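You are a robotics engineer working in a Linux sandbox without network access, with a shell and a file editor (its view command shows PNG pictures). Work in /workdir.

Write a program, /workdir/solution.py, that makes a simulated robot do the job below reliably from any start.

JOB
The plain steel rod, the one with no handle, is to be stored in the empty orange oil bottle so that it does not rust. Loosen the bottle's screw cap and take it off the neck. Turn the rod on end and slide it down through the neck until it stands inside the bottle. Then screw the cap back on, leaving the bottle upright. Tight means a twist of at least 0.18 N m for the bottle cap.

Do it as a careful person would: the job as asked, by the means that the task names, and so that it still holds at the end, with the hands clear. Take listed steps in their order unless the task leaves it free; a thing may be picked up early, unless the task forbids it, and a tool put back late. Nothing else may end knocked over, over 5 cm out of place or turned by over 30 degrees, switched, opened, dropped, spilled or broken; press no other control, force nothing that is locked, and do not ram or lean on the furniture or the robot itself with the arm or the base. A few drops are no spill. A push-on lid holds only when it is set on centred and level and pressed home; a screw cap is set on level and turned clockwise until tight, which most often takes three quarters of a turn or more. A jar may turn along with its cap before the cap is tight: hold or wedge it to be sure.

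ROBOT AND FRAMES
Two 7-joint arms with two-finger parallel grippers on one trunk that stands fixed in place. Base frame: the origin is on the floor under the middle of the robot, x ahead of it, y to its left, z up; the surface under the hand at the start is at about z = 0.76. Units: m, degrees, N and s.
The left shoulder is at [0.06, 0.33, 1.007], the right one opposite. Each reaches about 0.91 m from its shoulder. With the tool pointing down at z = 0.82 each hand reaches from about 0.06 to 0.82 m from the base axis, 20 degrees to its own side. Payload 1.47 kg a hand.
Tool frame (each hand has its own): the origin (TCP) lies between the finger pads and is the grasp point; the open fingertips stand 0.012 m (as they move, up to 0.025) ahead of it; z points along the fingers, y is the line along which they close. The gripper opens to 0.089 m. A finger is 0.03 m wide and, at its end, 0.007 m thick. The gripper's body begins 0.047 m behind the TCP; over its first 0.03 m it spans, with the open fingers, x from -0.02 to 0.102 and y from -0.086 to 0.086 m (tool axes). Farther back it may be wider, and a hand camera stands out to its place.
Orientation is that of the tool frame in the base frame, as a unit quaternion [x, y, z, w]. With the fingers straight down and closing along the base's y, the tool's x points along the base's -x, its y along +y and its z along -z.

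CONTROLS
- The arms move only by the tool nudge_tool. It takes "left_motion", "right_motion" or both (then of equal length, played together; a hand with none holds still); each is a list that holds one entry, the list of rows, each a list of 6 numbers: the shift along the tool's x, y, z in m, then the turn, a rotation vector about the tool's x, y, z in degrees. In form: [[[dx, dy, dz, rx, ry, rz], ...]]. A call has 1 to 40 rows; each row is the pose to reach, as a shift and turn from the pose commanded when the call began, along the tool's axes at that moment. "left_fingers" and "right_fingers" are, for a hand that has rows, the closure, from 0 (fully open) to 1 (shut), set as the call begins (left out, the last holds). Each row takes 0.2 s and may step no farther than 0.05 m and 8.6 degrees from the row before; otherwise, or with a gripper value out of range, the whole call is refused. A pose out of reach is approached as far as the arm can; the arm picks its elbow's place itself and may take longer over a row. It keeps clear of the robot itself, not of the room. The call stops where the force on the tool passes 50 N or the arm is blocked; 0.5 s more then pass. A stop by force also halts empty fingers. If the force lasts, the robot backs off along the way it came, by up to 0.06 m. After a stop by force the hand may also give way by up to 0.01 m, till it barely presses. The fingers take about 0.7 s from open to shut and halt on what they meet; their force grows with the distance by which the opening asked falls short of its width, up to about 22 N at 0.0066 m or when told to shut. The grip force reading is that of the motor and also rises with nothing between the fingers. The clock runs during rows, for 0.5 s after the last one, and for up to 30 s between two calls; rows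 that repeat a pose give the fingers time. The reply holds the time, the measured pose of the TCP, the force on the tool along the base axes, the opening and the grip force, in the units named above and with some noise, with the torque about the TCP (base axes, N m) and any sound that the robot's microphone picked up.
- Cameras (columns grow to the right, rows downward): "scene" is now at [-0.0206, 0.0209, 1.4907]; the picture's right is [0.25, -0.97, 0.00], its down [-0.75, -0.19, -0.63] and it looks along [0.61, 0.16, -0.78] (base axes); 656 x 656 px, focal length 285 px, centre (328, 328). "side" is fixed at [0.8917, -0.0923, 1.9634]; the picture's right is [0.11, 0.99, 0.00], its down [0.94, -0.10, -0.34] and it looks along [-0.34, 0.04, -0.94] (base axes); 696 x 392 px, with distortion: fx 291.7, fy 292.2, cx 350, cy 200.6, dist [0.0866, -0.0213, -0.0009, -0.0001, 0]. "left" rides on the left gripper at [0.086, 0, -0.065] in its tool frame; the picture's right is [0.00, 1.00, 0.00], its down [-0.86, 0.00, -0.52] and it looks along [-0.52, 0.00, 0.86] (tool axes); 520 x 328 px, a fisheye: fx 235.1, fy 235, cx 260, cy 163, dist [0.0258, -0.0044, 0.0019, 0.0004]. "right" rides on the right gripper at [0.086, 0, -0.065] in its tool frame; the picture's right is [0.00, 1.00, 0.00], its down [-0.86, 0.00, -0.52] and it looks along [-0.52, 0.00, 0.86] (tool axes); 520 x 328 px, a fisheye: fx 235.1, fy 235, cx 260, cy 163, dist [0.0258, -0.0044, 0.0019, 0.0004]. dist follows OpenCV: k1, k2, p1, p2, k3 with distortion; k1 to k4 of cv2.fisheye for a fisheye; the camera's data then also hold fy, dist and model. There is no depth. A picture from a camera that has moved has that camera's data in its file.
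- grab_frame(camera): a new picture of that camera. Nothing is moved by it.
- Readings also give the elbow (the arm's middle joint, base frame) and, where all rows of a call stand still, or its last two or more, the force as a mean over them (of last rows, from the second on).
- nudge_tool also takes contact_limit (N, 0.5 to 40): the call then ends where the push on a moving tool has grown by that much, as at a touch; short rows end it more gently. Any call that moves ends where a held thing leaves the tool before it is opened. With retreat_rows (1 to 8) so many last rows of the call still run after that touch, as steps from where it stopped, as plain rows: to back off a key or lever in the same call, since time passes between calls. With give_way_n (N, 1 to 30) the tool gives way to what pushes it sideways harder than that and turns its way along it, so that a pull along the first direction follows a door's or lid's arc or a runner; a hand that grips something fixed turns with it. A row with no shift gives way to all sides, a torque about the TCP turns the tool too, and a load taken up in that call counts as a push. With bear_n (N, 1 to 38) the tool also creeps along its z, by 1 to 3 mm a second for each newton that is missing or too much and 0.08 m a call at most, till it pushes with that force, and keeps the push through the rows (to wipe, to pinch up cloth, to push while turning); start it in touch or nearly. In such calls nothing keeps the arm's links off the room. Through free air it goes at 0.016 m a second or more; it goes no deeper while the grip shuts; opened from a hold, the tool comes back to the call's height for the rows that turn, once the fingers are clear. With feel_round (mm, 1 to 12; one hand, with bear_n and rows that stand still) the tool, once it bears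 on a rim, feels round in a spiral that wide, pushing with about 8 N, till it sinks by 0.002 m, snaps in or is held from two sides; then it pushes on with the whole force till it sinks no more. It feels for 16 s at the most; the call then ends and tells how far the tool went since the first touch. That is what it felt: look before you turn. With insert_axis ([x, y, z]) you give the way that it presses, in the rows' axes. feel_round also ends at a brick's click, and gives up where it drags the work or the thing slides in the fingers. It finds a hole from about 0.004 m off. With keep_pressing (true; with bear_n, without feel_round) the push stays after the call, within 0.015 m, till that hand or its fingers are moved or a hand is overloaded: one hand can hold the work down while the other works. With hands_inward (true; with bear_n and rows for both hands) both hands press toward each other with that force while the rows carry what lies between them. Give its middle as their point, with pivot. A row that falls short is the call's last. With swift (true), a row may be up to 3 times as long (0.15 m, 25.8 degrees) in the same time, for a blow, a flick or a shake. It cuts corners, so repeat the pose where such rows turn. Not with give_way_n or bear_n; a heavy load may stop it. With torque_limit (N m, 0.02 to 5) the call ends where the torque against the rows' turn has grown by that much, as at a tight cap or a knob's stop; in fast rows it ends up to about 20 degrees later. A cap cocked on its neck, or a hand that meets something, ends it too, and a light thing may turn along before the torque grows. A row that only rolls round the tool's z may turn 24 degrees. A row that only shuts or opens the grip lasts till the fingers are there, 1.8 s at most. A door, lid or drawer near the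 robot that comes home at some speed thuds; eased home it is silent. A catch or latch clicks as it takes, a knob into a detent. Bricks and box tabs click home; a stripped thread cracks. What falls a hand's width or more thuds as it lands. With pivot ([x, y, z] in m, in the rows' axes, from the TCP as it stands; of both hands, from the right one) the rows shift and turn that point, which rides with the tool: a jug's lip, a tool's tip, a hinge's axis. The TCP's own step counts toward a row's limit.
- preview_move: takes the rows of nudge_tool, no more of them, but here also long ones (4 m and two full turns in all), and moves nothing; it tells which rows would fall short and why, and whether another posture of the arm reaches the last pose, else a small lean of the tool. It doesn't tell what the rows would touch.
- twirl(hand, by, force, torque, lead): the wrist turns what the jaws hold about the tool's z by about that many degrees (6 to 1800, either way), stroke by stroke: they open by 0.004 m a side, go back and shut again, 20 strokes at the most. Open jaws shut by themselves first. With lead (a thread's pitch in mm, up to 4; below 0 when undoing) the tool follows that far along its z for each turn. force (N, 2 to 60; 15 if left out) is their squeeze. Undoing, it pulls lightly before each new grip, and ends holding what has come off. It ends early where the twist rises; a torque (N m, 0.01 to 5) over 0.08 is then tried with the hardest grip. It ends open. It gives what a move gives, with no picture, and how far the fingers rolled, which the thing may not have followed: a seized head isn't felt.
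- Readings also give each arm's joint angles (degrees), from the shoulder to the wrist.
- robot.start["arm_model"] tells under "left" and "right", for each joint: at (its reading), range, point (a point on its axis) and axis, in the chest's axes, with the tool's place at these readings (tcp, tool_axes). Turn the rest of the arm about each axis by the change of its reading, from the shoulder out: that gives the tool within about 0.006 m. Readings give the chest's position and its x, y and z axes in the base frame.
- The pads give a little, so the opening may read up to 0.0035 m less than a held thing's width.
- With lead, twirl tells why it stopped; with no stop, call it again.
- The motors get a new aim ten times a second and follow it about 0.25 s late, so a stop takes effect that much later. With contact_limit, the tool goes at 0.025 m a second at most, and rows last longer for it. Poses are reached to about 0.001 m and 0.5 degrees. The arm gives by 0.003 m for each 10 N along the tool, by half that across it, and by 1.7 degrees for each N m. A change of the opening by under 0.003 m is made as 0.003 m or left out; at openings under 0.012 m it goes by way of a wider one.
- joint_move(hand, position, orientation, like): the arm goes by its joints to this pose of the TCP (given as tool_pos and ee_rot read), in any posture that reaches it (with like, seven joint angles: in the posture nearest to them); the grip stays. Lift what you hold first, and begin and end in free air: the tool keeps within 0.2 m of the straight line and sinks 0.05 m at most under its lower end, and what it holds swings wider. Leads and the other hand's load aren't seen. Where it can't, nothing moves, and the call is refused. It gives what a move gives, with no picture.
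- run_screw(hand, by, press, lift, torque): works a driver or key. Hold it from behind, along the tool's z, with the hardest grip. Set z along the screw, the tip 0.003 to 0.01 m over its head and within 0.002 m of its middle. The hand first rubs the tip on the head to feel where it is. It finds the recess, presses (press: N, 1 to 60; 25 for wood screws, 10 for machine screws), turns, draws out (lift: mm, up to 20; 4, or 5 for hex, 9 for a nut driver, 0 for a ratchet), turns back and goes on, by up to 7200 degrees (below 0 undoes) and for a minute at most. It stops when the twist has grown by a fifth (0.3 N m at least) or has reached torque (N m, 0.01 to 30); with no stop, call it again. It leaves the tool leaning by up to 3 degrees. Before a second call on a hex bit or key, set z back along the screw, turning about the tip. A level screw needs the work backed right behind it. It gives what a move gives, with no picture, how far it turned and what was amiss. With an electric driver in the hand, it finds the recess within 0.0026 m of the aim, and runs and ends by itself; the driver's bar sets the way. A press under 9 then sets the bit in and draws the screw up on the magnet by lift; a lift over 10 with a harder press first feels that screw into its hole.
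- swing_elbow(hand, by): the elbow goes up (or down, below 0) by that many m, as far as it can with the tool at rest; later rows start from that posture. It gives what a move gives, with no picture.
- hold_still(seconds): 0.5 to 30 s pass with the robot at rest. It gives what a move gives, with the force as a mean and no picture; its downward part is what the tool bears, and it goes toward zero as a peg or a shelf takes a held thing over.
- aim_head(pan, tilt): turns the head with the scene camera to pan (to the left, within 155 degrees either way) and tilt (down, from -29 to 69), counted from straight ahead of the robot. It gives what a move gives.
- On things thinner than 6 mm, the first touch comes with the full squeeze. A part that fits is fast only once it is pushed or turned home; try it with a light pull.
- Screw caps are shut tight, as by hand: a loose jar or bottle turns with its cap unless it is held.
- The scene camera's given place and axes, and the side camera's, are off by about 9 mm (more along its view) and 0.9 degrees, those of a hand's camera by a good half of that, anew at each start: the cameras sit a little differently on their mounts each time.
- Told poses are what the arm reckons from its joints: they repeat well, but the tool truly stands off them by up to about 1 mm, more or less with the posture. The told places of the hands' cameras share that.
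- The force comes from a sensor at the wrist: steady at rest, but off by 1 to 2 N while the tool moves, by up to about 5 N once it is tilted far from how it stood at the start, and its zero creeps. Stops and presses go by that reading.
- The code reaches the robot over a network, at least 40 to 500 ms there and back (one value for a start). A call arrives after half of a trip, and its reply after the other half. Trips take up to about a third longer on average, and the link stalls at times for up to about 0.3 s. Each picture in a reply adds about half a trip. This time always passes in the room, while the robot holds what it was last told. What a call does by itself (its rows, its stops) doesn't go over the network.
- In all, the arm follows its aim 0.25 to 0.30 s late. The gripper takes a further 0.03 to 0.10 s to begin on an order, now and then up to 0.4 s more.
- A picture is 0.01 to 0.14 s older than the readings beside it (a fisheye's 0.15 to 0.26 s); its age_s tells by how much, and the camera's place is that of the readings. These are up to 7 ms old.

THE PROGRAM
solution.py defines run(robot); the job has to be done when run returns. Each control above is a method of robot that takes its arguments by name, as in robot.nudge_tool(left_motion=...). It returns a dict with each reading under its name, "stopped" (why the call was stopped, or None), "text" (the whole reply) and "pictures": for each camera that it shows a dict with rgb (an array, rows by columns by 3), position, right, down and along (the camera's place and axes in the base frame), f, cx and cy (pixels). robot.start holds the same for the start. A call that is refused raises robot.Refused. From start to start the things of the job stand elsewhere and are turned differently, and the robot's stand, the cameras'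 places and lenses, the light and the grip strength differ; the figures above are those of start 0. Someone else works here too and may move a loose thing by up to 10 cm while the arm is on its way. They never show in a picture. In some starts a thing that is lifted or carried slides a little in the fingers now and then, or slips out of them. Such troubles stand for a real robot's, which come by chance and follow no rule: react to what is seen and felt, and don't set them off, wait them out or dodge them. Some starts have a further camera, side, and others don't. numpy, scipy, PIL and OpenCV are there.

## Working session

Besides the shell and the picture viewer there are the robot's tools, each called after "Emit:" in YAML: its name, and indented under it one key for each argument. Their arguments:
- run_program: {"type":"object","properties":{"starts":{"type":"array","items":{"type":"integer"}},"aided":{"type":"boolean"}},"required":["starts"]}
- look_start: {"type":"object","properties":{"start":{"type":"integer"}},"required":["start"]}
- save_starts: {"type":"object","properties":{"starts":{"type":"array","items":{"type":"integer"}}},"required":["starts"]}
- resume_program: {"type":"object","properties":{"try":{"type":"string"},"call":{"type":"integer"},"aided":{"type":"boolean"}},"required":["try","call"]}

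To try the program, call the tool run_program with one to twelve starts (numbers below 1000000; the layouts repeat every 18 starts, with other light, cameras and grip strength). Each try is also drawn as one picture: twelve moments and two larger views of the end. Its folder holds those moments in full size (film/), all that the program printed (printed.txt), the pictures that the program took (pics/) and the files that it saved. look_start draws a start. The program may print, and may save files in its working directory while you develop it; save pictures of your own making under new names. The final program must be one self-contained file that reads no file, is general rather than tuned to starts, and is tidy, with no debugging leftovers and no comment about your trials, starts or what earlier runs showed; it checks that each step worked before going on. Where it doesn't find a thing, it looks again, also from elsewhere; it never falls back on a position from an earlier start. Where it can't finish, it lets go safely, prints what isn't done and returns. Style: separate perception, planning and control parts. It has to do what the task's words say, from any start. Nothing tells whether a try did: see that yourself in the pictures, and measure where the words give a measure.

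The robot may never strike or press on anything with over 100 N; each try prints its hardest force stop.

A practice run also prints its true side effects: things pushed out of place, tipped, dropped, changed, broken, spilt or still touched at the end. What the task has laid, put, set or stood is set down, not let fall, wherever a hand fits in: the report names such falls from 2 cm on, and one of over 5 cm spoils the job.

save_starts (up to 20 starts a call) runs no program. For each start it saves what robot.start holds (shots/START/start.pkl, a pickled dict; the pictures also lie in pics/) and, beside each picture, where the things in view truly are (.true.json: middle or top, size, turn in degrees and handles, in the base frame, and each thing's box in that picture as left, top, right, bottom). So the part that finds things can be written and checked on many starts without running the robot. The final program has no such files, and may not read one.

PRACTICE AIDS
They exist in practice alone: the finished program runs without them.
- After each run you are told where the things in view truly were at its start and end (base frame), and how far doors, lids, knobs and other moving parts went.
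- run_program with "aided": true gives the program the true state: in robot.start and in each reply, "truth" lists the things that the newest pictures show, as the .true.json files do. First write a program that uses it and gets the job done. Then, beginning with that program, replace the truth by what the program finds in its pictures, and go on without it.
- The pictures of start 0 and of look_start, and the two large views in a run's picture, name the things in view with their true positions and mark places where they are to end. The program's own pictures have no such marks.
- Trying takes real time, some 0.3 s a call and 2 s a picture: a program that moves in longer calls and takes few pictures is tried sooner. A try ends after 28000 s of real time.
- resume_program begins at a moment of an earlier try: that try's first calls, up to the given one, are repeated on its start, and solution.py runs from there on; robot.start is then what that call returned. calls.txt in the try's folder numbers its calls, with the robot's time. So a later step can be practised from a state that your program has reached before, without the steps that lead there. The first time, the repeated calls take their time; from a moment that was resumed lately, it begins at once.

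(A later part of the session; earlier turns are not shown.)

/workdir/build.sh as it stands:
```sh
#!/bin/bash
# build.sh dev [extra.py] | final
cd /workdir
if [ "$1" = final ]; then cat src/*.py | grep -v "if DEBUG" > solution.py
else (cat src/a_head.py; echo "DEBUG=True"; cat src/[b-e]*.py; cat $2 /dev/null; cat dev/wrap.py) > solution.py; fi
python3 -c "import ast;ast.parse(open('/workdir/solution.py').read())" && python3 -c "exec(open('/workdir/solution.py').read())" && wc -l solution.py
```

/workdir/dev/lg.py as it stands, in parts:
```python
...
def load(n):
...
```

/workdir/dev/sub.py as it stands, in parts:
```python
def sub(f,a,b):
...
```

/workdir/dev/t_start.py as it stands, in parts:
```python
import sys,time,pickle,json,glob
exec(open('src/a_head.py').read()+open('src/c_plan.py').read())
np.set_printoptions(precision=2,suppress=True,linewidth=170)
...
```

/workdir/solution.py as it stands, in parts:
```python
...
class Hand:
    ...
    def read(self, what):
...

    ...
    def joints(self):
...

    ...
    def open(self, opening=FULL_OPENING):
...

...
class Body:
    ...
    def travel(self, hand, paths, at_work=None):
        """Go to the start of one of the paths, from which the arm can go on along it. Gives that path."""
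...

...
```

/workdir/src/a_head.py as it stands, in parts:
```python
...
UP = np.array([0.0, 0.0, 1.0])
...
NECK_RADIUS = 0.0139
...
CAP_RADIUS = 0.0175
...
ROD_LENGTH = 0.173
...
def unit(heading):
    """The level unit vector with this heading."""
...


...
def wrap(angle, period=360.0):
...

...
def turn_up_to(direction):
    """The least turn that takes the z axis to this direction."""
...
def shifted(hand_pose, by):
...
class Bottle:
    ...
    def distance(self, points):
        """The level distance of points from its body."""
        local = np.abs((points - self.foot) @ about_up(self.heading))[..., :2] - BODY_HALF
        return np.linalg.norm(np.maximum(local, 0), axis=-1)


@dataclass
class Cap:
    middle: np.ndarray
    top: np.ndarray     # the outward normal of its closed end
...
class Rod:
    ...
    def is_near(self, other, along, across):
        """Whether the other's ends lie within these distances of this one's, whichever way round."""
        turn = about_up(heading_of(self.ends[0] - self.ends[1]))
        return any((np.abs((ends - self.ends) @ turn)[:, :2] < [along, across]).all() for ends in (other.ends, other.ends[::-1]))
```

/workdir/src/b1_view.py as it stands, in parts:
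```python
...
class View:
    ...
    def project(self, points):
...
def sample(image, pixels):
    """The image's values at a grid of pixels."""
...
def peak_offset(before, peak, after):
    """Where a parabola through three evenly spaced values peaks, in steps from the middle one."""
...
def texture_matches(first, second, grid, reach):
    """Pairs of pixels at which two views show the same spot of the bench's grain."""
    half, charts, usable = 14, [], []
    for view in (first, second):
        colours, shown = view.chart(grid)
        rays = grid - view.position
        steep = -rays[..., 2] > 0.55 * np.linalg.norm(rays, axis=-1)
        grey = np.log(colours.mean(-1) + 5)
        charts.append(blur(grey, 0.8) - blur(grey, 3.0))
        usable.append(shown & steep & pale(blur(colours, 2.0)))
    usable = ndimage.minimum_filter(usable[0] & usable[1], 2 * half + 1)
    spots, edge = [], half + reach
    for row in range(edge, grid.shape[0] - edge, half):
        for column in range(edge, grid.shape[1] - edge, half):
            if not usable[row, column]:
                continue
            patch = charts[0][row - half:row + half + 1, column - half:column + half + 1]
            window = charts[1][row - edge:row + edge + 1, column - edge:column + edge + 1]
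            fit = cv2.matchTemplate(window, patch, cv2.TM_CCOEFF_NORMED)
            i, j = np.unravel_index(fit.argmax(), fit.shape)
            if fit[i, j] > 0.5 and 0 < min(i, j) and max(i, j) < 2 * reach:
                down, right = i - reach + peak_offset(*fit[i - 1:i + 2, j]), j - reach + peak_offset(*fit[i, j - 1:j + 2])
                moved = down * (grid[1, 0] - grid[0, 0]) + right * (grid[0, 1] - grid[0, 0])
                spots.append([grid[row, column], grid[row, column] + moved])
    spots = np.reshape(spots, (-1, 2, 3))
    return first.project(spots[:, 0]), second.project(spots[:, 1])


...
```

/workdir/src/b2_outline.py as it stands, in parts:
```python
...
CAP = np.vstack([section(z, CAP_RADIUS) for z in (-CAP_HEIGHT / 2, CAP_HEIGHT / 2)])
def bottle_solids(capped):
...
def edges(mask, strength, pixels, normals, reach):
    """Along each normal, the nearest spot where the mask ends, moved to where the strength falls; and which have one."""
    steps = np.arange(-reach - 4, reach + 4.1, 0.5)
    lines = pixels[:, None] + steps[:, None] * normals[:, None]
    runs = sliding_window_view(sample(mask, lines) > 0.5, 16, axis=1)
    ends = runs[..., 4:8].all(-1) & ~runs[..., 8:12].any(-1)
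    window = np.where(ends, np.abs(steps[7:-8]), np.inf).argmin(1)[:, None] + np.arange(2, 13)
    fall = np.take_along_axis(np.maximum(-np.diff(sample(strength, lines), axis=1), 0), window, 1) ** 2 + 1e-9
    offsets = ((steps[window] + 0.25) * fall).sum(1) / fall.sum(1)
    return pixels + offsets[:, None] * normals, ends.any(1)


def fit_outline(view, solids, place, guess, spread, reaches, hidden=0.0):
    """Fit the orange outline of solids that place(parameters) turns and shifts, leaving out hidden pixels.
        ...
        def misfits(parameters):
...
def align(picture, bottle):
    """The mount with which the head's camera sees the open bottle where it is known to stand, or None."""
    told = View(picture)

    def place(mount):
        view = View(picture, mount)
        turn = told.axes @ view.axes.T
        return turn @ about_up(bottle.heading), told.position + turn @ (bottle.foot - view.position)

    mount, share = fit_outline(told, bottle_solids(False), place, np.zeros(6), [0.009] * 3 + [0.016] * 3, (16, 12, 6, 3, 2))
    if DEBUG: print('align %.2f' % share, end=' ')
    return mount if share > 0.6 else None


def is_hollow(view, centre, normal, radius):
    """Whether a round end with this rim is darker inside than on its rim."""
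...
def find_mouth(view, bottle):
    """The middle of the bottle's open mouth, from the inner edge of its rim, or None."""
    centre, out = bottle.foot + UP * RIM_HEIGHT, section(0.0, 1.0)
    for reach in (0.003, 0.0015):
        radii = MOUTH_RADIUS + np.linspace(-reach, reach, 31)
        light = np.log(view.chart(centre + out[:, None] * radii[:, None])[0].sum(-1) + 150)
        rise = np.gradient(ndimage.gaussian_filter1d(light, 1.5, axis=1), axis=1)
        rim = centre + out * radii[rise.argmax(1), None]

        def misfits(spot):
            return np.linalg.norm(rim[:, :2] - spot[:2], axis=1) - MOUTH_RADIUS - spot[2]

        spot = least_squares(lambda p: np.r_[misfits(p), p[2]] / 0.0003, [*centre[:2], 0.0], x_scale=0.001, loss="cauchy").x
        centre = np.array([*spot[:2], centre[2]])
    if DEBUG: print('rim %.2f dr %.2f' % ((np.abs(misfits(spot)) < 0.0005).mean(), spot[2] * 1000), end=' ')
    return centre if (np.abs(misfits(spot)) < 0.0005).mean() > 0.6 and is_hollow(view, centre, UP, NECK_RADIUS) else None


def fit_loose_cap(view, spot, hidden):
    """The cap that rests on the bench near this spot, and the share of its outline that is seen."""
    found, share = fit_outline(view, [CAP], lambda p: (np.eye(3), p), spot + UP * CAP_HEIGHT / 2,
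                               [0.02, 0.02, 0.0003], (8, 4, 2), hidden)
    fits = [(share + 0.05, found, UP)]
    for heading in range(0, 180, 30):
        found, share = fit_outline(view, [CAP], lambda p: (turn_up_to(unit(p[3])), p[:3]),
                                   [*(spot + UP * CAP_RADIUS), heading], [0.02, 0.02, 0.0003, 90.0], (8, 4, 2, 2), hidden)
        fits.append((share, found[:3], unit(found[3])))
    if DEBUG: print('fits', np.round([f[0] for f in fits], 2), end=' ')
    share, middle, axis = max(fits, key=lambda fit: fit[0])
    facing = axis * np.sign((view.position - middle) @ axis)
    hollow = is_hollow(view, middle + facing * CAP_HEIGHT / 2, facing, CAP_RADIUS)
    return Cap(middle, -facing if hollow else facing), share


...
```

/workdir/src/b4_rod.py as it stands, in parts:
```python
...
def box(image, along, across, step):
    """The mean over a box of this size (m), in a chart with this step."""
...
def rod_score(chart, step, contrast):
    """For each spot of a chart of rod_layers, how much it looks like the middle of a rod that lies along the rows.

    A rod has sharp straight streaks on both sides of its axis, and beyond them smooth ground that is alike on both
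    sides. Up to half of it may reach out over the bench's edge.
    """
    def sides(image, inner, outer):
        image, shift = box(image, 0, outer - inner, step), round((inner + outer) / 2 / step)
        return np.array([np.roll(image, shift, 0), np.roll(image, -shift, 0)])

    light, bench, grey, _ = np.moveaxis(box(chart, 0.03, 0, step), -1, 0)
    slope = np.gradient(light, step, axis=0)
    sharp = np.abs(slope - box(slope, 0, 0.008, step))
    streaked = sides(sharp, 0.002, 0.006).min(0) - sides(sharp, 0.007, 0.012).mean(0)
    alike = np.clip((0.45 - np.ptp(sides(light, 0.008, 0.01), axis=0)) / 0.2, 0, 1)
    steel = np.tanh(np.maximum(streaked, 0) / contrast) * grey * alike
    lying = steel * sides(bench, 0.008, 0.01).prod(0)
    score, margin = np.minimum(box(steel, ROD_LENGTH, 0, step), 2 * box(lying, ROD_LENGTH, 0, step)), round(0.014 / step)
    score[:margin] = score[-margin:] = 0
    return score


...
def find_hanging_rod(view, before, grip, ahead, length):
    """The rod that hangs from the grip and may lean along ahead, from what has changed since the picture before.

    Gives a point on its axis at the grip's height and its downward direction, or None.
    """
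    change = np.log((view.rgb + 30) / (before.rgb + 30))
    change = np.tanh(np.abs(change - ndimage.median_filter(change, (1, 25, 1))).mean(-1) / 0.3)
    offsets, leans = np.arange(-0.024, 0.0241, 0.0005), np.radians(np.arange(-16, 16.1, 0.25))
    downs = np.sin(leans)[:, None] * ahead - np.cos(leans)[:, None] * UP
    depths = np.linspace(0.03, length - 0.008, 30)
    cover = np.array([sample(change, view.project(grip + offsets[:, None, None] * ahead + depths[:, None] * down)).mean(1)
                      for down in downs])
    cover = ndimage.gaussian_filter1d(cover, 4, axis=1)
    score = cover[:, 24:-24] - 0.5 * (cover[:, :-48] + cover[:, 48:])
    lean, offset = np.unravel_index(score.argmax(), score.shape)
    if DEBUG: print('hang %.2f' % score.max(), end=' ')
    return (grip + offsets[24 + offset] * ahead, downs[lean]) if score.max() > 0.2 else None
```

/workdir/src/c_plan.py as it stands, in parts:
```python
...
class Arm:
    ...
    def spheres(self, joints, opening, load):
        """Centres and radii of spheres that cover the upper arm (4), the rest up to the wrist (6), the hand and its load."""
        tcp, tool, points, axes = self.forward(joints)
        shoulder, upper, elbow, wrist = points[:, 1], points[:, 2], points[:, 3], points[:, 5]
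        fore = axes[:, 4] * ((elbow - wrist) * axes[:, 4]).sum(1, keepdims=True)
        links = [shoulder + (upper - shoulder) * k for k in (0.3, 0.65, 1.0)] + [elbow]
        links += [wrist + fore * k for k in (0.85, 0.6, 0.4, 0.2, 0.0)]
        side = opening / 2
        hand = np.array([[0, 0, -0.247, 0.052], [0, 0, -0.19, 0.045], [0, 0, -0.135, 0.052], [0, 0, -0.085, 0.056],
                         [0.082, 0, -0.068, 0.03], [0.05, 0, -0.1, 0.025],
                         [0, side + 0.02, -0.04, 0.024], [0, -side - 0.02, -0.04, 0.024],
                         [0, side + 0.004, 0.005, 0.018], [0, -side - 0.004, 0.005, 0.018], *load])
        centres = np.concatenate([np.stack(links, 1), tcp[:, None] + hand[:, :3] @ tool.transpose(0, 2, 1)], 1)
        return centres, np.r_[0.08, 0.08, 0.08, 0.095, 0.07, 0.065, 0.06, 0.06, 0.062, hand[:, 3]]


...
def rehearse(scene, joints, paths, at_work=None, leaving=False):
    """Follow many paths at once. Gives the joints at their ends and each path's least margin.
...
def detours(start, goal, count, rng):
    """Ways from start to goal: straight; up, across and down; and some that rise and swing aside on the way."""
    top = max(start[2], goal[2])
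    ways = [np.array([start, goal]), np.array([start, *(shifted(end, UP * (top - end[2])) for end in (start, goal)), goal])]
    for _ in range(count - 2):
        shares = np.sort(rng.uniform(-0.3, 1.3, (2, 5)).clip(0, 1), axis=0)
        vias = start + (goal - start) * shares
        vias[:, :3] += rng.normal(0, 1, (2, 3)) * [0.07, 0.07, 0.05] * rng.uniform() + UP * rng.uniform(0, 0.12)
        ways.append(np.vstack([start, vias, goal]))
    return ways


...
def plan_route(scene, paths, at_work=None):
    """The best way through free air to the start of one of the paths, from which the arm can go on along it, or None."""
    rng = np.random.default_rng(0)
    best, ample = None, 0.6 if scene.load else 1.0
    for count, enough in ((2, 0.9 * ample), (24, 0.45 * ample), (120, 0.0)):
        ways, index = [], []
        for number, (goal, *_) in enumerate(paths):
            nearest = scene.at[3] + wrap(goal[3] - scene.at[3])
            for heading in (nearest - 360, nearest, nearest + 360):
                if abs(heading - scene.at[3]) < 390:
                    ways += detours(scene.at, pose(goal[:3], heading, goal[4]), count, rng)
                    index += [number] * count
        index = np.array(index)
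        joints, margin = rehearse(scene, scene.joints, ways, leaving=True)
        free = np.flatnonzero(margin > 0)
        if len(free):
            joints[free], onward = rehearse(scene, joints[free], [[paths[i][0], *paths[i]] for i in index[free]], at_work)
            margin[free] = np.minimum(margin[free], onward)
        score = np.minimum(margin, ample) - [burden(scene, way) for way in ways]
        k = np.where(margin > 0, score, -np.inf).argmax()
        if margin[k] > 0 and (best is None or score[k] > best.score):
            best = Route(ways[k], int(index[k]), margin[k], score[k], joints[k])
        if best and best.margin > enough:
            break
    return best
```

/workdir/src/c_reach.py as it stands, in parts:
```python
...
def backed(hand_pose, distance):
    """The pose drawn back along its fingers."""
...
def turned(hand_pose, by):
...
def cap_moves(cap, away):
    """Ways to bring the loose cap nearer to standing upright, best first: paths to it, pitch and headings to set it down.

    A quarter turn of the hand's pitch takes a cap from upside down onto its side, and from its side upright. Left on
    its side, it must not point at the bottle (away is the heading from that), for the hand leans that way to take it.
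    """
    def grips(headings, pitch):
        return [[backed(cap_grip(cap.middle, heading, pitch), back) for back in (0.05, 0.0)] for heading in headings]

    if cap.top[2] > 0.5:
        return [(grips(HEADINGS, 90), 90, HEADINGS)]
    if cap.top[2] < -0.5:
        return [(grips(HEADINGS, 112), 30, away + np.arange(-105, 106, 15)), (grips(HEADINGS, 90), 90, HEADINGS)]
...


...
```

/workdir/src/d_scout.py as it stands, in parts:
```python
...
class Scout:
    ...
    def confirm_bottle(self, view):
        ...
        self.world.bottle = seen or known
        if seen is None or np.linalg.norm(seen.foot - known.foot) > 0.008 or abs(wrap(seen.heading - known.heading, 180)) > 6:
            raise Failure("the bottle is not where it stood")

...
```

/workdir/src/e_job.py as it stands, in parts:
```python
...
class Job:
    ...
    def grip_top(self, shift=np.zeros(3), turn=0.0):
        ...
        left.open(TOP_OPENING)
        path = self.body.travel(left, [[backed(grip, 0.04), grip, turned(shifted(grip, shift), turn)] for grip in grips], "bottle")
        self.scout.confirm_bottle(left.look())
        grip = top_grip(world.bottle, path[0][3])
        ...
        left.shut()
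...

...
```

```bash
cd /workdir && ./build.sh final && python3 - <<'E'
import ast,re,collections
s=open('solution.py').read(); t=ast.parse(s)
names=collections.Counter(re.findall(r'[A-Za-z_][A-Za-z_0-9]*',s))
for n in ast.walk(t):
    if isinstance(n,(ast.FunctionDef,ast.ClassDef)) and names[n.name]<2: print('unused',n.name)
    if isinstance(n,ast.Name) and isinstance(n.ctx,ast.Store) and names[n.id]<2: print('unused',n.id,n.lineno)
    if isinstance(n,ast.alias) and names[n.asname or n.name]<2: print('unused',n.name)
for f in ast.walk(t):
    if isinstance(f,ast.FunctionDef):
        st={n.id for n in ast.walk(f) if isinstance(n,ast.Name) and isinstance(n.ctx,ast.Store)}|{a.arg for a in f.args.args}
        ld={n.id for n in ast.walk(f) if isinstance(n,ast.Name) and isinstance(n.ctx,ast.Load)}
        u=st-ld-{'_','self'}
        if u: print(f.name,u)
for i,l in enumerate(s.split('\n'),1):
    if len(l)>120: print(i,len(l),l.strip()[:70])
E
```

```text
1697 solution.py
143 129 return any((np.abs((ends - self.ends) @ turn)[:, :2] < [along, across]
247 122 down, right = i - reach + peak_offset(*fit[i - 1:i + 2, j]), j - reach
336 121 """Along each normal, the nearest spot where the mask ends, moved to w
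414 124 mount, share = fit_outline(told, bottle_solids(False), place, np.zeros
437 124 spot = least_squares(lambda p: np.r_[misfits(p), p[2]] / 0.0003, [*cen
439 121 return centre if (np.abs(misfits(spot)) < 0.0005).mean() > 0.6 and is_
449 122 [*(spot + UP * CAP_RADIUS), heading], [0.02, 0.02, 0.0003, 90.0], (8, 
530 121 score, margin = np.minimum(box(steel, ROD_LENGTH, 0, step), 2 * box(ly
589 122 cover = np.array([sample(change, view.project(grip + offsets[:, None, 
680 125 """Centres and radii of spheres that cover the upper arm (4), the rest
797 124 ways = [np.array([start, goal]), np.array([start, *(shifted(end, UP * 
817 121 """The best way through free air to the start of one of the paths, fro
832 122 joints[free], onward = rehearse(scene, joints[free], [[paths[i][0], *p
924 122 """Ways to bring the loose cap nearer to standing upright, best first:
1240 126 if seen is None or np.linalg.norm(seen.foot - known.foot) > 0.008 or a
1397 131 path = self.body.travel(left, [[backed(grip, 0.04), grip, turned(shift
```

```bash
cd /workdir && cp -r src /tmp/src_before_tidy && python3 - <<'E'
import sys; sys.path.insert(0,'dev')
from sub import sub
sub('a_head.py','''        return any((np.abs((ends - self.ends) @ turn)[:, :2] < [along, across]).all() for ends in (other.ends, other.ends[::-1]))''',
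'''        offsets = [np.abs((ends - self.ends) @ turn)[:, :2] for ends in (other.ends, other.ends[::-1])]
        return any((offset < [along, across]).all() for offset in offsets)''')
sub('b1_view.py','''                down, right = i - reach + peak_offset(*fit[i - 1:i + 2, j]), j - reach + peak_offset(*fit[i, j - 1:j + 2])
''','''                down = i - reach + peak_offset(*fit[i - 1:i + 2, j])
                right = j - reach + peak_offset(*fit[i, j - 1:j + 2])
''')
sub('b2_outline.py','''"""Along each normal, the nearest spot where the mask ends, moved to where the strength falls; and which have one."""''',
'''"""Along each normal, the nearest end of the mask, moved to where the strength falls; and which have one."""''')
sub('b2_outline.py','''    mount, share = fit_outline(told, bottle_solids(False), place, np.zeros(6), [0.009] * 3 + [0.016] * 3, (16, 12, 6, 3, 2))
''','''    spread = [0.009] * 3 + [0.016] * 3
    mount, share = fit_outline(told, bottle_solids(False), place, np.zeros(6), spread, (16, 12, 6, 3, 2))
''')
sub('b2_outline.py','''        spot = least_squares(lambda p: np.r_[misfits(p), p[2]] / 0.0003, [*centre[:2], 0.0], x_scale=0.001, loss="cauchy").x
''','''        spot = least_squares(lambda p: np.r_[misfits(p), p[2]] / 0.0003, [*centre[:2], 0.0],
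                             x_scale=0.001, loss="cauchy").x
''')
sub('b2_outline.py','''    return centre if (np.abs(misfits(spot)) < 0.0005).mean() > 0.6 and is_hollow(view, centre, UP, NECK_RADIUS) else None
''','''    share = (np.abs(misfits(spot)) < 0.0005).mean()
    return centre if share > 0.6 and is_hollow(view, centre, UP, NECK_RADIUS) else None
''')
sub('b2_outline.py','''        found, share = fit_outline(view, [CAP], lambda p: (turn_up_to(unit(p[3])), p[:3]),
                                   [*(spot + UP * CAP_RADIUS), heading], [0.02, 0.02, 0.0003, 90.0], (8, 4, 2, 2), hidden)
''','''        on_side = [*(spot + UP * CAP_RADIUS), heading]
        found, share = fit_outline(view, [CAP], lambda p: (turn_up_to(unit(p[3])), p[:3]), on_side,
                                   [0.02, 0.02, 0.0003, 90.0], (8, 4, 2, 2), hidden)
''')
sub('b4_rod.py','''    score, margin = np.minimum(box(steel, ROD_LENGTH, 0, step), 2 * box(lying, ROD_LENGTH, 0, step)), round(0.014 / step)
''','''    score = np.minimum(box(steel, ROD_LENGTH, 0, step), 2 * box(lying, ROD_LENGTH, 0, step))
    margin = round(0.014 / step)
''')
sub('b4_rod.py','''    cover = np.array([sample(change, view.project(grip + offsets[:, None, None] * ahead + depths[:, None] * down)).mean(1)
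                      for down in downs])
''','''    tops = grip + offsets[:, None, None] * ahead
    cover = np.array([sample(change, view.project(tops + depths[:, None] * down)).mean(1) for down in downs])
''')
sub('c_plan.py','''"""Centres and radii of spheres that cover the upper arm (4), the rest up to the wrist (6), the hand and its load."""''',
'''"""Centres and radii of spheres round the upper arm (4), the forearm and wrist (6), the hand and its load."""''')
sub('c_plan.py','''    top = max(start[2], goal[2])
    ways = [np.array([start, goal]), np.array([start, *(shifted(end, UP * (top - end[2])) for end in (start, goal)), goal])]
''','''    raised = [shifted(end, UP * (max(start[2], goal[2]) - end[2])) for end in (start, goal)]
    ways = [np.array([start, goal]), np.array([start, *raised, goal])]
''')
sub('c_plan.py','''"""The best way through free air to the start of one of the paths, from which the arm can go on along it, or None."""''',
'''"""The best free way to the start of one of the paths, from which the arm can go on along it, or None."""''')
sub('c_plan.py','''            joints[free], onward = rehearse(scene, joints[free], [[paths[i][0], *paths[i]] for i in index[free]], at_work)
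''','''            reached = [[paths[i][0], *paths[i]] for i in index[free]]
            joints[free], onward = rehearse(scene, joints[free], reached, at_work)
''')
sub('c_reach.py','''"""Ways to bring the loose cap nearer to standing upright, best first: paths to it, pitch and headings to set it down.''',
'''"""Ways to get the loose cap nearer to upright, best first: paths to it, pitch and headings to set it down.''')
sub('d_scout.py','''        if seen is None or np.linalg.norm(seen.foot - known.foot) > 0.008 or abs(wrap(seen.heading - known.heading, 180)) > 6:
''','''        if seen is None or not known.is_near(seen, 0.008, 6):
''')
sub('a_head.py','''        return np.linalg.norm(np.maximum(local, 0), axis=-1)
''','''        return np.linalg.norm(np.maximum(local, 0), axis=-1)

    def is_near(self, other, shift, turn):
        """Whether the other stands within this shift and turn of this one."""
        return np.linalg.norm(other.foot - self.foot) <= shift and abs(wrap(other.heading - self.heading, 180)) <= turn
''')
sub('e_job.py','''        path = self.body.travel(left, [[backed(grip, 0.04), grip, turned(shifted(grip, shift), turn)] for grip in grips], "bottle")
''','''        paths = [[backed(grip, 0.04), grip, turned(shifted(grip, shift), turn)] for grip in grips]
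        path = self.body.travel(left, paths, "bottle")
''')
E
sed -i 's|cat src/\*.py \| grep -v "if DEBUG" > solution.py|for f in src/*.py; do grep -v "if DEBUG" $f \| python3 -c "import sys;print(sys.stdin.read().strip(chr(10))+chr(10)*2)"; done \| python3 -c "import sys;print(sys.stdin.read().strip())" > solution.py|' build.sh && cat build.sh && ./build.sh final && awk 'length>120{print NR": "length}' solution.py; grep -n -B3 "^# ----" solution.py | head -40; grep -n -i "debug\|truth\|start [0-9]" solution.py
```

```text
#!/bin/bash
# build.sh dev [extra.py] | final
cd /workdir
if [ "$1" = final ]; then for f in src/*.py; do grep -v "if DEBUG" $f | python3 -c "import sys;print(sys.stdin.read().strip(chr(10))+chr(10)*2)"; done | python3 -c "import sys;print(sys.stdin.read().strip())" > solution.py
else (cat src/a_head.py; echo "DEBUG=True"; cat src/[b-e]*.py; cat $2 /dev/null; cat dev/wrap.py) > solution.py; fi
python3 -c "import ast;ast.parse(open('/workdir/solution.py').read())" && python3 -c "exec(open('/workdir/solution.py').read())" && wc -l solution.py
1717 solution.py
148-        return any((offset < [along, across]).all() for offset in offsets)
149-
150-
151:# ----------------------------------------------------------------------------------------------------------------
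152-# Perception: cameras
153:# ----------------------------------------------------------------------------------------------------------------
--
278-    return mount if agreeing.sum() >= 30 and agreeing.mean() > 0.6 else None
279-
280-
281:# ----------------------------------------------------------------------------------------------------------------
282-# Perception: the bottle and its cap
283:# ----------------------------------------------------------------------------------------------------------------
--
502-    return middle[2] + CAP_HEIGHT / 2 - TABLE if share > 0.4 else None
503-
504-
505:# ----------------------------------------------------------------------------------------------------------------
506-# Perception: the rod
507:# ----------------------------------------------------------------------------------------------------------------
--
607-    return (grip + offsets[24 + offset] * ahead, downs[lean]) if score.max() > 0.2 else None
608-
609-
610:# ----------------------------------------------------------------------------------------------------------------
611-# Perception: the bench
612:# ----------------------------------------------------------------------------------------------------------------
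--
638-        return ndimage.map_coordinates(self.rooms, np.moveaxis(cells, -1, 0), order=1)
639-
640-
641:# ----------------------------------------------------------------------------------------------------------------
642-# Planning: free ways for an arm
643:# ----------------------------------------------------------------------------------------------------------------
--
855-    return best
856-
857-
858:# ----------------------------------------------------------------------------------------------------------------
859-# Planning: grips and places
```

```bash
cd /workdir && ./build.sh dev
```

```text
1814 solution.py
```

Emit:
run_program:
  starts: [108,110,111,112,115,133]
  aided: true

```text
start 108: the program ran to its end; ended at 508 s after 224 calls; force stops 0; side effects: none; picture: runs/021_start108/film.png
truly, at the start (base frame, m): oil bottle middle [0.308, 0.209, 0.865], turned -113.0 degrees; steel rod middle [0.388, -0.064, 0.765], turned -17.0 degrees; bottle orange top [0.308, 0.209, 0.764], turned -113.0 degrees; tool stand middle [0.956, -0.249, 0.786], turned 90.0 degrees; bottle cap middle [0.308, 0.209, 0.964], turned -113.0 degrees; black meter lead middle [0.649, -0.316, 0.773]; red meter lead middle [0.67, -0.385, 0.773]; green battery middle [0.58, -0.099, 0.775], turned 95.0 degrees; spirit pad tin middle [0.562, 0.285, 0.769], turned 90.0 degrees; insulating tape middle [0.555, 0.37, 0.769], turned 90.0 degrees
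truly, at the end (base frame, m): oil bottle middle [0.31, 0.209, 0.865], turned -114.0 degrees; steel rod middle [0.308, 0.197, 0.85], turned 82.0 degrees; tool stand middle [0.956, -0.249, 0.786], turned 90.0 degrees; bottle cap middle [0.31, 0.209, 0.964], turned -20.0 degrees; insulating tape middle [0.555, 0.37, 0.769], turned 90.0 degrees; spirit pad tin middle [0.562, 0.285, 0.769], turned 90.0 degrees; black meter lead middle [0.649, -0.316, 0.773]; red meter lead middle [0.67, -0.385, 0.773]; fan rotor middle [0.696, 0.456, 0.777], turned 155.0 degrees
truly, parts that move: iron mains switch turns from -12 (shut) to 12 (open) degrees: -12 at the start, -12 to -12 on the way, -12 at the end; carton flap turns from 0 (shut) to 150 (open) degrees: -0 at the start, -0 to -0 on the way, -0 at the end
The rod is in the bottle, and the cap is tight.

start 110: the program ran to its end; ended at 516 s after 215 calls; force stops 0; side effects: none; picture: runs/021_start110/film.png
truly, at the start (base frame, m): oil bottle middle [0.389, 0.083, 0.865], turned 49.0 degrees; steel rod middle [0.288, -0.057, 0.765], turned 177.0 degrees; tool stand middle [0.906, -0.299, 0.786], turned 90.0 degrees; bottle cap middle [0.389, 0.083, 0.964], turned 49.0 degrees; spirit pad tin middle [0.512, 0.235, 0.769], turned 90.0 degrees; insulating tape middle [0.505, 0.32, 0.769], turned 90.0 degrees; tape roll middle [0.61, 0.185, 0.783], turned 90.0 degrees
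truly, at the end (base frame, m): oil bottle middle [0.388, 0.081, 0.865], turned 50.0 degrees; steel rod middle [0.378, 0.074, 0.85], turned 35.0 degrees; tool stand middle [0.906, -0.299, 0.786], turned 90.0 degrees; insulating tape middle [0.505, 0.32, 0.769], turned 90.0 degrees; bottle cap middle [0.388, 0.081, 0.964], turned 34.0 degrees; black meter lead middle [0.599, -0.366, 0.773]; spirit pad tin middle [0.512, 0.235, 0.769], turned 90.0 degrees; red meter lead middle [0.62, -0.435, 0.773]; fan rotor middle [0.646, 0.406, 0.777], turned 155.0 degrees; black meter plug middle [0.704, -0.404, 0.807], turned -72.0 degrees; red meter plug middle [0.712, -0.429, 0.807], turned -72.0 degrees; green battery middle [0.53, -0.149, 0.775], turned 95.0 degrees; iron mains switch middle [0.655, 0.602, 0.794], turned to -12.0 degrees (shut -12.0, open 12.0); tape roll middle [0.61, 0.185, 0.783], turned 90.0 degrees
truly, parts that move: iron mains switch turns from -12 (shut) to 12 (open) degrees: -12 at the start, -12 to -12 on the way, -12 at the end; meter power key slides from 0 (shut) to 2 (open) mm: -0 at the start, -0 to -0 on the way, -0 at the end
The rod is in the bottle, and the cap is tight.

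start 111: the program ran to its end; ended at 484 s after 218 calls; force stops 0; side effects: none; picture: runs/021_start111/film.png
truly, at the start (base frame, m): oil bottle middle [0.441, 0.128, 0.865], turned 34.0 degrees; steel rod middle [0.318, -0.095, 0.765], turned 90.0 degrees; tool stand middle [0.956, -0.199, 0.786], turned 90.0 degrees; bottle cap middle [0.441, 0.128, 0.964], turned 34.0 degrees; green battery middle [0.58, -0.048, 0.775], turned 95.0 degrees
truly, at the end (base frame, m): oil bottle middle [0.442, 0.127, 0.865], turned 34.0 degrees; steel rod middle [0.431, 0.124, 0.85], turned 23.0 degrees; tool stand middle [0.956, -0.199, 0.786], turned 90.0 degrees; bottle cap middle [0.442, 0.127, 0.964], turned 33.0 degrees; insulating tape middle [0.555, 0.42, 0.769], turned 90.0 degrees; spirit pad tin middle [0.562, 0.335, 0.769], turned 90.0 degrees; tape roll middle [0.66, 0.285, 0.783], turned 90.0 degrees; red meter lead middle [0.67, -0.335, 0.773]; black meter lead middle [0.649, -0.266, 0.773]; fan rotor middle [0.696, 0.506, 0.777], turned 155.0 degrees
truly, parts that move: carton flap turns from 0 (shut) to 150 (open) degrees: -0 at the start, -0 to -0 on the way, -0 at the end
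The rod is in the bottle, and the cap is tight.

start 112: the program ran to its end; ended at 1016 s after 430 calls; force stops 0; side effects: none; picture: runs/021_start112/film.png
truly, at the start (base frame, m): oil bottle middle [0.349, -0.047, 0.865], turned -39.0 degrees; steel rod middle [0.415, -0.272, 0.765], turned 1.0 degrees; tool stand middle [0.956, -0.199, 0.786], turned 90.0 degrees; bottle cap middle [0.349, -0.047, 0.964], turned -39.0 degrees; green battery middle [0.58, -0.048, 0.775], turned 95.0 degrees
truly, at the end (base frame, m): oil bottle middle [0.351, -0.039, 0.865], turned -41.0 degrees; steel rod middle [0.364, -0.045, 0.85], turned 151.0 degrees; tool stand middle [0.956, -0.199, 0.786], turned 90.0 degrees; insulating tape middle [0.555, 0.42, 0.769], turned 90.0 degrees; spirit pad tin middle [0.562, 0.335, 0.769], turned 90.0 degrees; bottle cap middle [0.351, -0.039, 0.964], turned -135.0 degrees; tape roll middle [0.66, 0.285, 0.783], turned 90.0 degrees; red meter lead middle [0.67, -0.335, 0.773]; black meter lead middle [0.649, -0.266, 0.773]
truly, parts that move: carton flap turns from 0 (shut) to 150 (open) degrees: -0 at the start, -0 to -0 on the way, -0 at the end
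While trying to screw the cap back on: the left hand has no free way.
While trying to screw the cap back on: the left hand has no free way.
While trying to screw the cap back on: the left hand has no free way.
While trying to screw the cap back on: the left hand has no free way.
While trying to screw the cap back on: the left hand has no free way.
While trying to screw the cap back on: the left hand has no free way.
While trying to screw the cap back on: the left hand has no free way.
While trying to screw the cap back on: the left hand has no free way.
The rod is in the bottle, and the cap is tight.

start 115: the program ran to its end; ended at 435 s after 184 calls; force stops 0; side effects: none; picture: runs/021_start115/film.png
truly, at the start (base frame, m): oil bottle middle [0.388, -0.147, 0.865], turned 101.0 degrees; steel rod middle [0.278, -0.079, 0.765], turned -88.0 degrees; tool stand middle [0.957, -0.299, 0.786], turned 90.0 degrees; bottle cap middle [0.388, -0.147, 0.964], turned 101.0 degrees
truly, at the end (base frame, m): oil bottle middle [0.388, -0.147, 0.865], turned 100.0 degrees; steel rod middle [0.386, -0.158, 0.85], turned 95.0 degrees; tool stand middle [0.957, -0.299, 0.786], turned 90.0 degrees; bottle cap middle [0.388, -0.147, 0.964], turned -108.0 degrees; insulating tape middle [0.555, 0.32, 0.769], turned 90.0 degrees; spirit pad tin middle [0.562, 0.235, 0.769], turned 90.0 degrees; black meter lead middle [0.649, -0.366, 0.773]; red meter lead middle [0.67, -0.435, 0.773]; fan rotor middle [0.696, 0.406, 0.777], turned 155.0 degrees
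truly, parts that move: iron mains switch turns from -12 (shut) to 12 (open) degrees: -12 at the start, -12 to -12 on the way, -12 at the end; meter power key slides from 0 (shut) to 2 (open) mm: -0 at the start, -0 to -0 on the way, -0 at the end
The rod is in the bottle, and the cap is tight.

start 133: the program ran to its end; ended at 541 s after 252 calls; force stops 0; side effects: none; picture: runs/021_start133/film.png
truly, at the start (base frame, m): oil bottle middle [0.388, -0.147, 0.865], turned 101.0 degrees; steel rod middle [0.278, -0.079, 0.765], turned -88.0 degrees; tool stand middle [0.957, -0.299, 0.786], turned 90.0 degrees; bottle cap middle [0.388, -0.147, 0.964], turned 101.0 degrees
truly, at the end (base frame, m): oil bottle middle [0.388, -0.146, 0.865], turned 101.0 degrees; steel rod middle [0.389, -0.133, 0.85], turned -95.0 degrees; tool stand middle [0.957, -0.299, 0.786], turned 90.0 degrees; bottle cap middle [0.388, -0.146, 0.964], turned 135.0 degrees; insulating tape middle [0.555, 0.32, 0.769], turned 90.0 degrees; spirit pad tin middle [0.562, 0.235, 0.769], turned 90.0 degrees; black meter lead middle [0.649, -0.366, 0.773]; red meter lead middle [0.67, -0.435, 0.773]; fan rotor middle [0.696, 0.406, 0.777], turned 155.0 degrees
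truly, parts that move: iron mains switch turns from -12 (shut) to 12 (open) degrees: -12 at the start, -12 to -12 on the way, -12 at the end; meter power key slides from 0 (shut) to 2 (open) mm: -0 at the start, -0 to -0 on the way, -0 at the end
While trying to put the rod in: what the right hand held has slipped out.
While trying to put the rod in: what the right hand held has slipped out.
The rod is in the bottle, and the cap is tight.
```

```bash
cd /workdir && awk '/close_bottle/{f=1} f' runs/021_start112/log.txt | cut -c1-210 | head -75
```

```text
[315] #136 close_bottle
[323] #139 is_capped
[330]      #142 refind_bottle: at [ 0.349 -0.046] h-38 err [-0.1  0.2] 0.6 | again 0.96 
[330]      #142 find_mouth: err [-0.1  0.3] | rim 0.90 dr -0.02 hollow 0.48 
[330] #142 ready_cap
[336]      #145 find_cap: at [0.38  0.135 0.77 ] top [0. 0. 1.] err [-0.4  0.5 -0.3] tilt 0 | fits [1.05 0.26 0.25 0.49 0.43 0.48 0.3 ] hollow 1.02 
[336] #145 hold_bottle
[338]      #146 turn_for_hold: -1.5607073397819136 | 
[338] #146 move_bottle
[338] #146 grip_top
[346]      #150 refind_bottle: at [ 0.349 -0.046] h-39 err [-0.   0.3] -0.2 | again 0.89 
[352]      feel left False short by [0.7 0.6 0.5] [ 0.4 -0.4  0.3]
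[354]      shut left 0.028 27.9
[357]      feel left False short by [-0.   0.2  1.2] [ 0.2 -0.4  0.8]
[357] #156 release_top
[363]      #161 refind_bottle: at [ 0.349 -0.045] h-41 err [0.3 0.5] -0.9 | again 0.93 
[371]      #165 refind_bottle: at [ 0.348 -0.045] h-40 err [-0.7  1.3] -0.4 | again 1.00 
[376]      #168 refind_bottle: at [ 0.349 -0.045] h-40 err [-0.4  0.8] 0.1 | again 0.94 
[381]      shut right 0.0736 28.0
[381] #171 take_cap
[388]      #175 find_cap: at [0.379 0.134 0.77 ] top [0. 0. 1.] err [-0.6  0.3 -0.5] tilt 0 | fits [1.05 0.25 0.19 0.29 0.52 0.51 0.54] hollow 1.01 
[394]      feel left False short by [ 0.2 -1.   0.1] [ 0.7 -0.3  0.3]
[396]      shut left 0.0336 28.3
[398] #179 seat_cap
[398]      #179 plan_route: margin 0.57 len 0.40 [[0.38, 0.13, 0.83, -60.16, 90.34], [0.38, 0.13, 1.04, -60.16, 90.34], [0.35, -0.05, 1.04, -90.0, 90.0], [0.35, -0.05, 1.04, -90.0, 90.0]] | 
[406]      #182 refind_bottle: at [ 0.349 -0.045] h-41 err [0.3 0.1] -0.8 | again 0.77 
[406]      #182 fit_held_cap: Cap(middle=([-0.0017,  0.    ,  0.0183]), top=([ 0.003,  0.   , -1.   ])) | held 0.87 
[406]      #182 find_mouth: err [0.1 0.2] | rim 0.92 dr 0.07 hollow 0.43 
[412]      feel left True short by [ 0.5 -0.3 14.3] [ 0.7 -0.1  0.5]
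[418]    reply nudge_tool ['stopped in row 10 (left hand): it sank and bears again, or is held from two sides; the commanded pos']
[418]       nudge_tool  stopped in row 10 (left hand): it sank and bears again, or is held from two sides; the commanded pose is now the measured one [  0.3497  -0.0451   0.9849 -89.8379  90.0002] [-0.06  0.15 
[418] #185 release_top
[421] #187 tighten_cap
[421] #187 grip_top
[422]      #188 plan_route: NONE | 
[422] FAIL in grip_top the left hand has no free way | cap {'centre': [0.349, -0.045, 0.968], 'yaw': 135.0, 'tilt': 0, 'foot_top_z': [0.958, 0.978], 'seen': 422.0} rod {'centre': [0.361, -0.051, 0.851], 'yaw': 
[422] #188 let_go
[454] #197 close_bottle
[455] #198 is_capped
[462]      #202 refind_bottle: at [ 0.349 -0.045] h-40 err [0.1 0.3] -0.5 | again 0.86 
[462]      #202 find_mouth: NONE | rim 0.54 dr -0.02 
[462] #202 hold_bottle
[464]      #203 turn_for_hold: 0.0 | 
[472]      #207 refind_bottle: at [ 0.348 -0.044] h-41 err [-1.4  1. ] -0.5 | again 0.79 
[477]      #210 refind_bottle: at [ 0.348 -0.044] h140 err [-0.7  0.8] 0.1 | again 0.69 
[483]      shut right 0.0736 27.1
[483] #213 tighten_cap
[483] #213 grip_top
[484]      #214 plan_route: NONE | 
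[484] FAIL in grip_top the left hand has no free way | cap {'centre': [0.349, -0.045, 0.967], 'yaw': 136.0, 'tilt': 0, 'foot_top_z': [0.957, 0.977], 'seen': 484.4} rod {'centre': [0.361, -0.05, 0.85], 'yaw': 15
[484] #214 let_go
[518] #224 close_bottle
[519] #225 is_capped
[527]      #229 refind_bottle: at [ 0.349 -0.045] h140 err [-0.3  0.3] -0.4 | again 0.87 
[527]      #229 find_mouth: NONE | rim 0.58 dr 1.11 
[527] #229 hold_bottle
[528]      #230 turn_for_hold: 0.0 | 
[536]      #234 refind_bottle: at [ 0.348 -0.044] h140 err [-1.1  1.2] -0.5 | again 0.80 
[541]      #237 refind_bottle: at [ 0.348 -0.044] h140 err [-0.6  1.2] 0.0 | again 0.72 
[547]      shut right 0.0736 27.9
[547] #240 tighten_cap
[547] #240 grip_top
[548]      #241 plan_route: NONE | 
[548] FAIL in grip_top the left hand has no free way | cap {'centre': [0.349, -0.045, 0.967], 'yaw': 136.0, 'tilt': 0, 'foot_top_z': [0.957, 0.977], 'seen': 548.2} rod {'centre': [0.361, -0.05, 0.85], 'yaw': 15
[548] #241 let_go
[582] #251 close_bottle
[584] #253 is_capped
[592]      #257 refind_bottle: at [ 0.349 -0.044] h139 err [-0.2  0.6] -0.6 | again 0.86 
[592]      #257 find_mouth: NONE | rim 0.44 dr 0.42 
[592] #257 hold_bottle
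[593]      #258 turn_for_hold: 0.0 | 
[602]      #262 refind_bottle: at [ 0.348 -0.044] h140 err [-1.1  1.4] -0.2 | again 0.80 
[606]      #265 refind_bottle: at [ 0.349 -0.044] h140 err [-0.5  1.2] -0.1 | again 0.71 
[613]      shut right 0.0736 27.4
[613] #269 tighten_cap
```

```bash
cd /workdir && cat dev/pl.py | head -40; awk '/#135 /{exit} 1' runs/021_start112/log.txt | cut -c1-160 | sed -n 1,40p; tail -42 runs/021_start112/log.txt | cut -c1-200
```

```text
import sys,time; sys.path.insert(0,'/workdir/dev')
import see
from see import *
for f in sorted(glob.glob('/workdir/src/[cd]*.py')): exec(compile(open(f).read(),f,'exec'))
class FakeRobot:
    def __init__(s,e): s.start=dict(e,arm_model=shot(0)['arm_model'])
def body_at(run,i):
    e=load(run)[i]; w=World(bottle=t_bottle(e)); return Body(FakeRobot(e),w)
def parts(sc,q):
    c,r=sc.arm.spheres(q[None],sc.opening,sc.load); c=c[0]
    print('joints',np.degrees(q).round(0),'kin',sc.arm.follow(q[None],sc.at[None])[1].round(2),'at',sc.at.round(3))
    print(' above',(c[:,2]-r-TABLE).round(2)); print(' trunk',gaps(c,r,sc.trunk).round(2)); print(' other',gaps(c,r,sc.other_arm).round(2)); print(' bottle',gaps(c,r,bottle_capsules(sc.bottle)).round(2))
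    print(' self',(np.linalg.norm(c[8:,None]-c[None,:3],axis=-1)-r[8:,None]-r[:3]).min().round(3))
[14]      #6 find_bottle: at [ 0.332 -0.062] h143 err [-16.5 -15.5] 2.4 | share 0.88 
[47]      #23 calibrate: [ 0.001   0.0018 -0.0181 -0.0077 -0.0018 -0.0063] | [179, 290, 372, 322, 117, 164, 167, 384, 321, 436] 0.9156976744186046 0.00030160185
[84]      #41 calibrate: [-0.0014  0.0053  0.0102 -0.0053  0.0005 -0.0117] | [170, 162, 232, 230, 101, 172, 175, 214, 183, 320] 0.9703930576824911 0.00022075216
[94]      #44 find_rod: at [[0.328, -0.274], [0.501, -0.269]] err along -0.6 across 0.4 turn 0.8 | score 1.00 ends 1.87 widths 10.1 11.4 
[109]      #50 refind_bottle: at [ 0.349 -0.046] h-39 err [0.  0.6] 0.1 | again 0.23 
[109] #50 open_bottle
[109] #50 is_capped
[113]      #53 refind_bottle: at [ 0.349 -0.047] h-40 err [0.  0.4] -0.6 | again 0.97 
[113]      #53 find_mouth: NONE | rim 0.31 dr 0.02 
[113] #53 hold_bottle
[114]      #54 turn_for_hold: 0.0 | 
[121]      #57 refind_bottle: at [ 0.348 -0.046] h-39 err [-0.7  1.4] 0.0 | again 0.92 
[125]      #60 refind_bottle: at [ 0.349 -0.046] h-38 err [-0.3  0.7] 0.6 | again 0.88 
[131]      shut right 0.0736 27.6
[132]      #65 cap_height: 0.2139503224340671 | on neck 0.66 
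[132] #65 take_cap_off
[132] #65 grip_top
[141]      #69 refind_bottle: at [ 0.349 -0.046] h-38 err [-0.5  0.4] 0.7 | again 0.74 
[146]      feel left False short by [-0.4 -0.4 -0.2] [ 0.2 -0.5  0.4]
[148]      shut left 0.0344 28.2
[167]       twirl ['fingers rolled: -280.0', 'strokes: 3', 'stopped: it has come off its thread and is still held'] it has come off its thread and is still held
[168]      shut left 0.0336 28.0
[171]      feel left False short by [ 0.1 -0.3 -0.5] [ 0.2 -0.4  0. ]
[173] #76 set_cap_down
[173]      #76 parking_spot: [0.38   0.1344 0.76  ] | 
[173]      #76 plan_route: margin 0.49 len 0.43 [[0.35, -0.05, 1.03, 100.23, 89.77], [0.36, -0.01, 1.1, 100.23, 89.82], [0.41, 0.03, 0.99, 73.1, 89.91], [0.38, 
[187]      feel left True short by [-0.3 -0.4  5.2] [ 0.1 -0.2  0.9]
[190] #81 release_bottle
[194] #83 is_capped
[201]      #87 refind_bottle: at [ 0.35  -0.045] h-38 err [0.5 1.1] 1.0 | again 0.96 
[201]      #87 find_mouth: err [-0.2  0.4] | rim 0.92 dr -0.22 hollow 0.37 
[201] #87 store_rod
[204]      #90 refind_bottle: at [ 0.35  -0.045] h-38 err [0.6 1.1] 0.9 | again 0.96 
[224]      #98 align: [-0.0086 -0.0058 -0.0125  0.0165 -0.0114  0.0005] | align 1.00 
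[224] #98 take_rod
[226] #99 approach_rod
[226] #99 reach_over_rod
[232]      #103 find_rod: at [[0.328, -0.274], [0.501, -0.27]] err along -0.3 across -0.1 turn 0.5 | score 1.00 ends 1.83 widths 9.3 10.4 
[232]      #103 best_rod_end: 0 | 
[239]      #106 find_rod: at [[0.328, -0.274], [0.501, -0.27]] err along -0.9 across 0.2 turn 0.3 | score 1.00 ends 1.71 widths 8.7 10.7 
[811] #355 tighten_cap
[811] #355 grip_top
[812]      #356 plan_route: NONE | 
[812] FAIL in grip_top the left hand has no free way | cap {'centre': [0.35, -0.04, 0.967], 'yaw': 136.0, 'tilt': 0, 'foot_top_z': [0.957, 0.977], 'seen': 812.5} rod {'centre': [0.362, -0.046, 0.85], 
[812] #356 let_go
[846] #365 close_bottle
[847] #366 is_capped
[855]      #370 refind_bottle: at [ 0.35 -0.04] h139 err [ 0.  -0.1] 0.3 | again 0.87 
[855]      #370 find_mouth: NONE | rim 0.52 dr 0.15 
[855] #370 hold_bottle
[856]      #371 turn_for_hold: 0.0 | 
[864]      #375 refind_bottle: at [ 0.349 -0.039] h139 err [-0.7  0.7] 0.2 | again 0.80 
[868]      #378 refind_bottle: at [ 0.349 -0.04 ] h140 err [-0.6  0.5] 0.9 | again 0.70 
[875]      shut right 0.0736 28.1
[875] #381 tighten_cap
[875] #381 grip_top
[876]      #382 plan_route: NONE | 
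[876] FAIL in grip_top the left hand has no free way | cap {'centre': [0.35, -0.04, 0.967], 'yaw': 135.0, 'tilt': 0, 'foot_top_z': [0.957, 0.977], 'seen': 875.8} rod {'centre': [0.363, -0.045, 0.85], 
[876] #382 let_go
[908] #392 close_bottle
[910] #393 is_capped
[918]      #397 refind_bottle: at [ 0.35 -0.04] h139 err [-0.1  0.2] 0.1 | again 0.88 
[918]      #397 find_mouth: NONE | rim 0.65 dr -0.34 hollow 1.00 
[918] #397 hold_bottle
[919]      #398 turn_for_hold: 0.0 | 
[926]      #401 refind_bottle: at [ 0.349 -0.039] h139 err [-0.8  1.5] 0.1 | again 0.81 
[930]      #404 refind_bottle: at [ 0.35  -0.039] h140 err [-0.4  0.9] 0.8 | again 0.71 
[936]      shut right 0.0736 28.0
[936] #407 tighten_cap
[936] #407 grip_top
[938]      #408 plan_route: margin 0.17 len 0.95 [[0.35, -0.04, 1.06, -100.14, 89.91], [0.39, -0.08, 1.1, -69.62, 89.92], [0.39, -0.13, 1.09, 6.06, 89.92], [0.35, -0.04, 1.02, 90.0, 90.0]] | 
[958]      #412 refind_bottle: at [ 0.351 -0.038] h137 err [1.  0.9] -2.1 | again 0.75 
[963]      feel left False short by [-0.3 -0.2  0.3] [ 0.8 -0.6  1.4]
[965]      shut left 0.0336 28.0
[971]       nudge_tool  None [  0.3507  -0.0386   0.98   -19.8102  90.0394] [0.14 0.18 0.01] [ 0.4 -1.9  3.7]
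[977]       nudge_tool  None [   0.3512   -0.0393    0.9789 -129.9454   89.8477] [ 0.14 -0.08  0.02] [-1.7 -0.3  7.1]
[980]       nudge_tool  stopped in row 11 (left hand): the torque grew by the amount asked; the commanded pose is now the measured one [   0.3507   -0.0383    0.9784 -170.7098   89.7438] [ 0.11  0.11 
[992]       twirl ['fingers rolled: 1.0', 'strokes: 2', 'stopped: the twist at the wrist rose to the torque asked for'] the twist at the wrist rose to the torque asked for [   0.3514   -0.0378    0.97
[992] #419 release_top
[997]      #423 cap_height: 0.21386234825395134 | on neck 0.72 
[997] #423 release_bottle
[1002] #425 put_bottle_back
```

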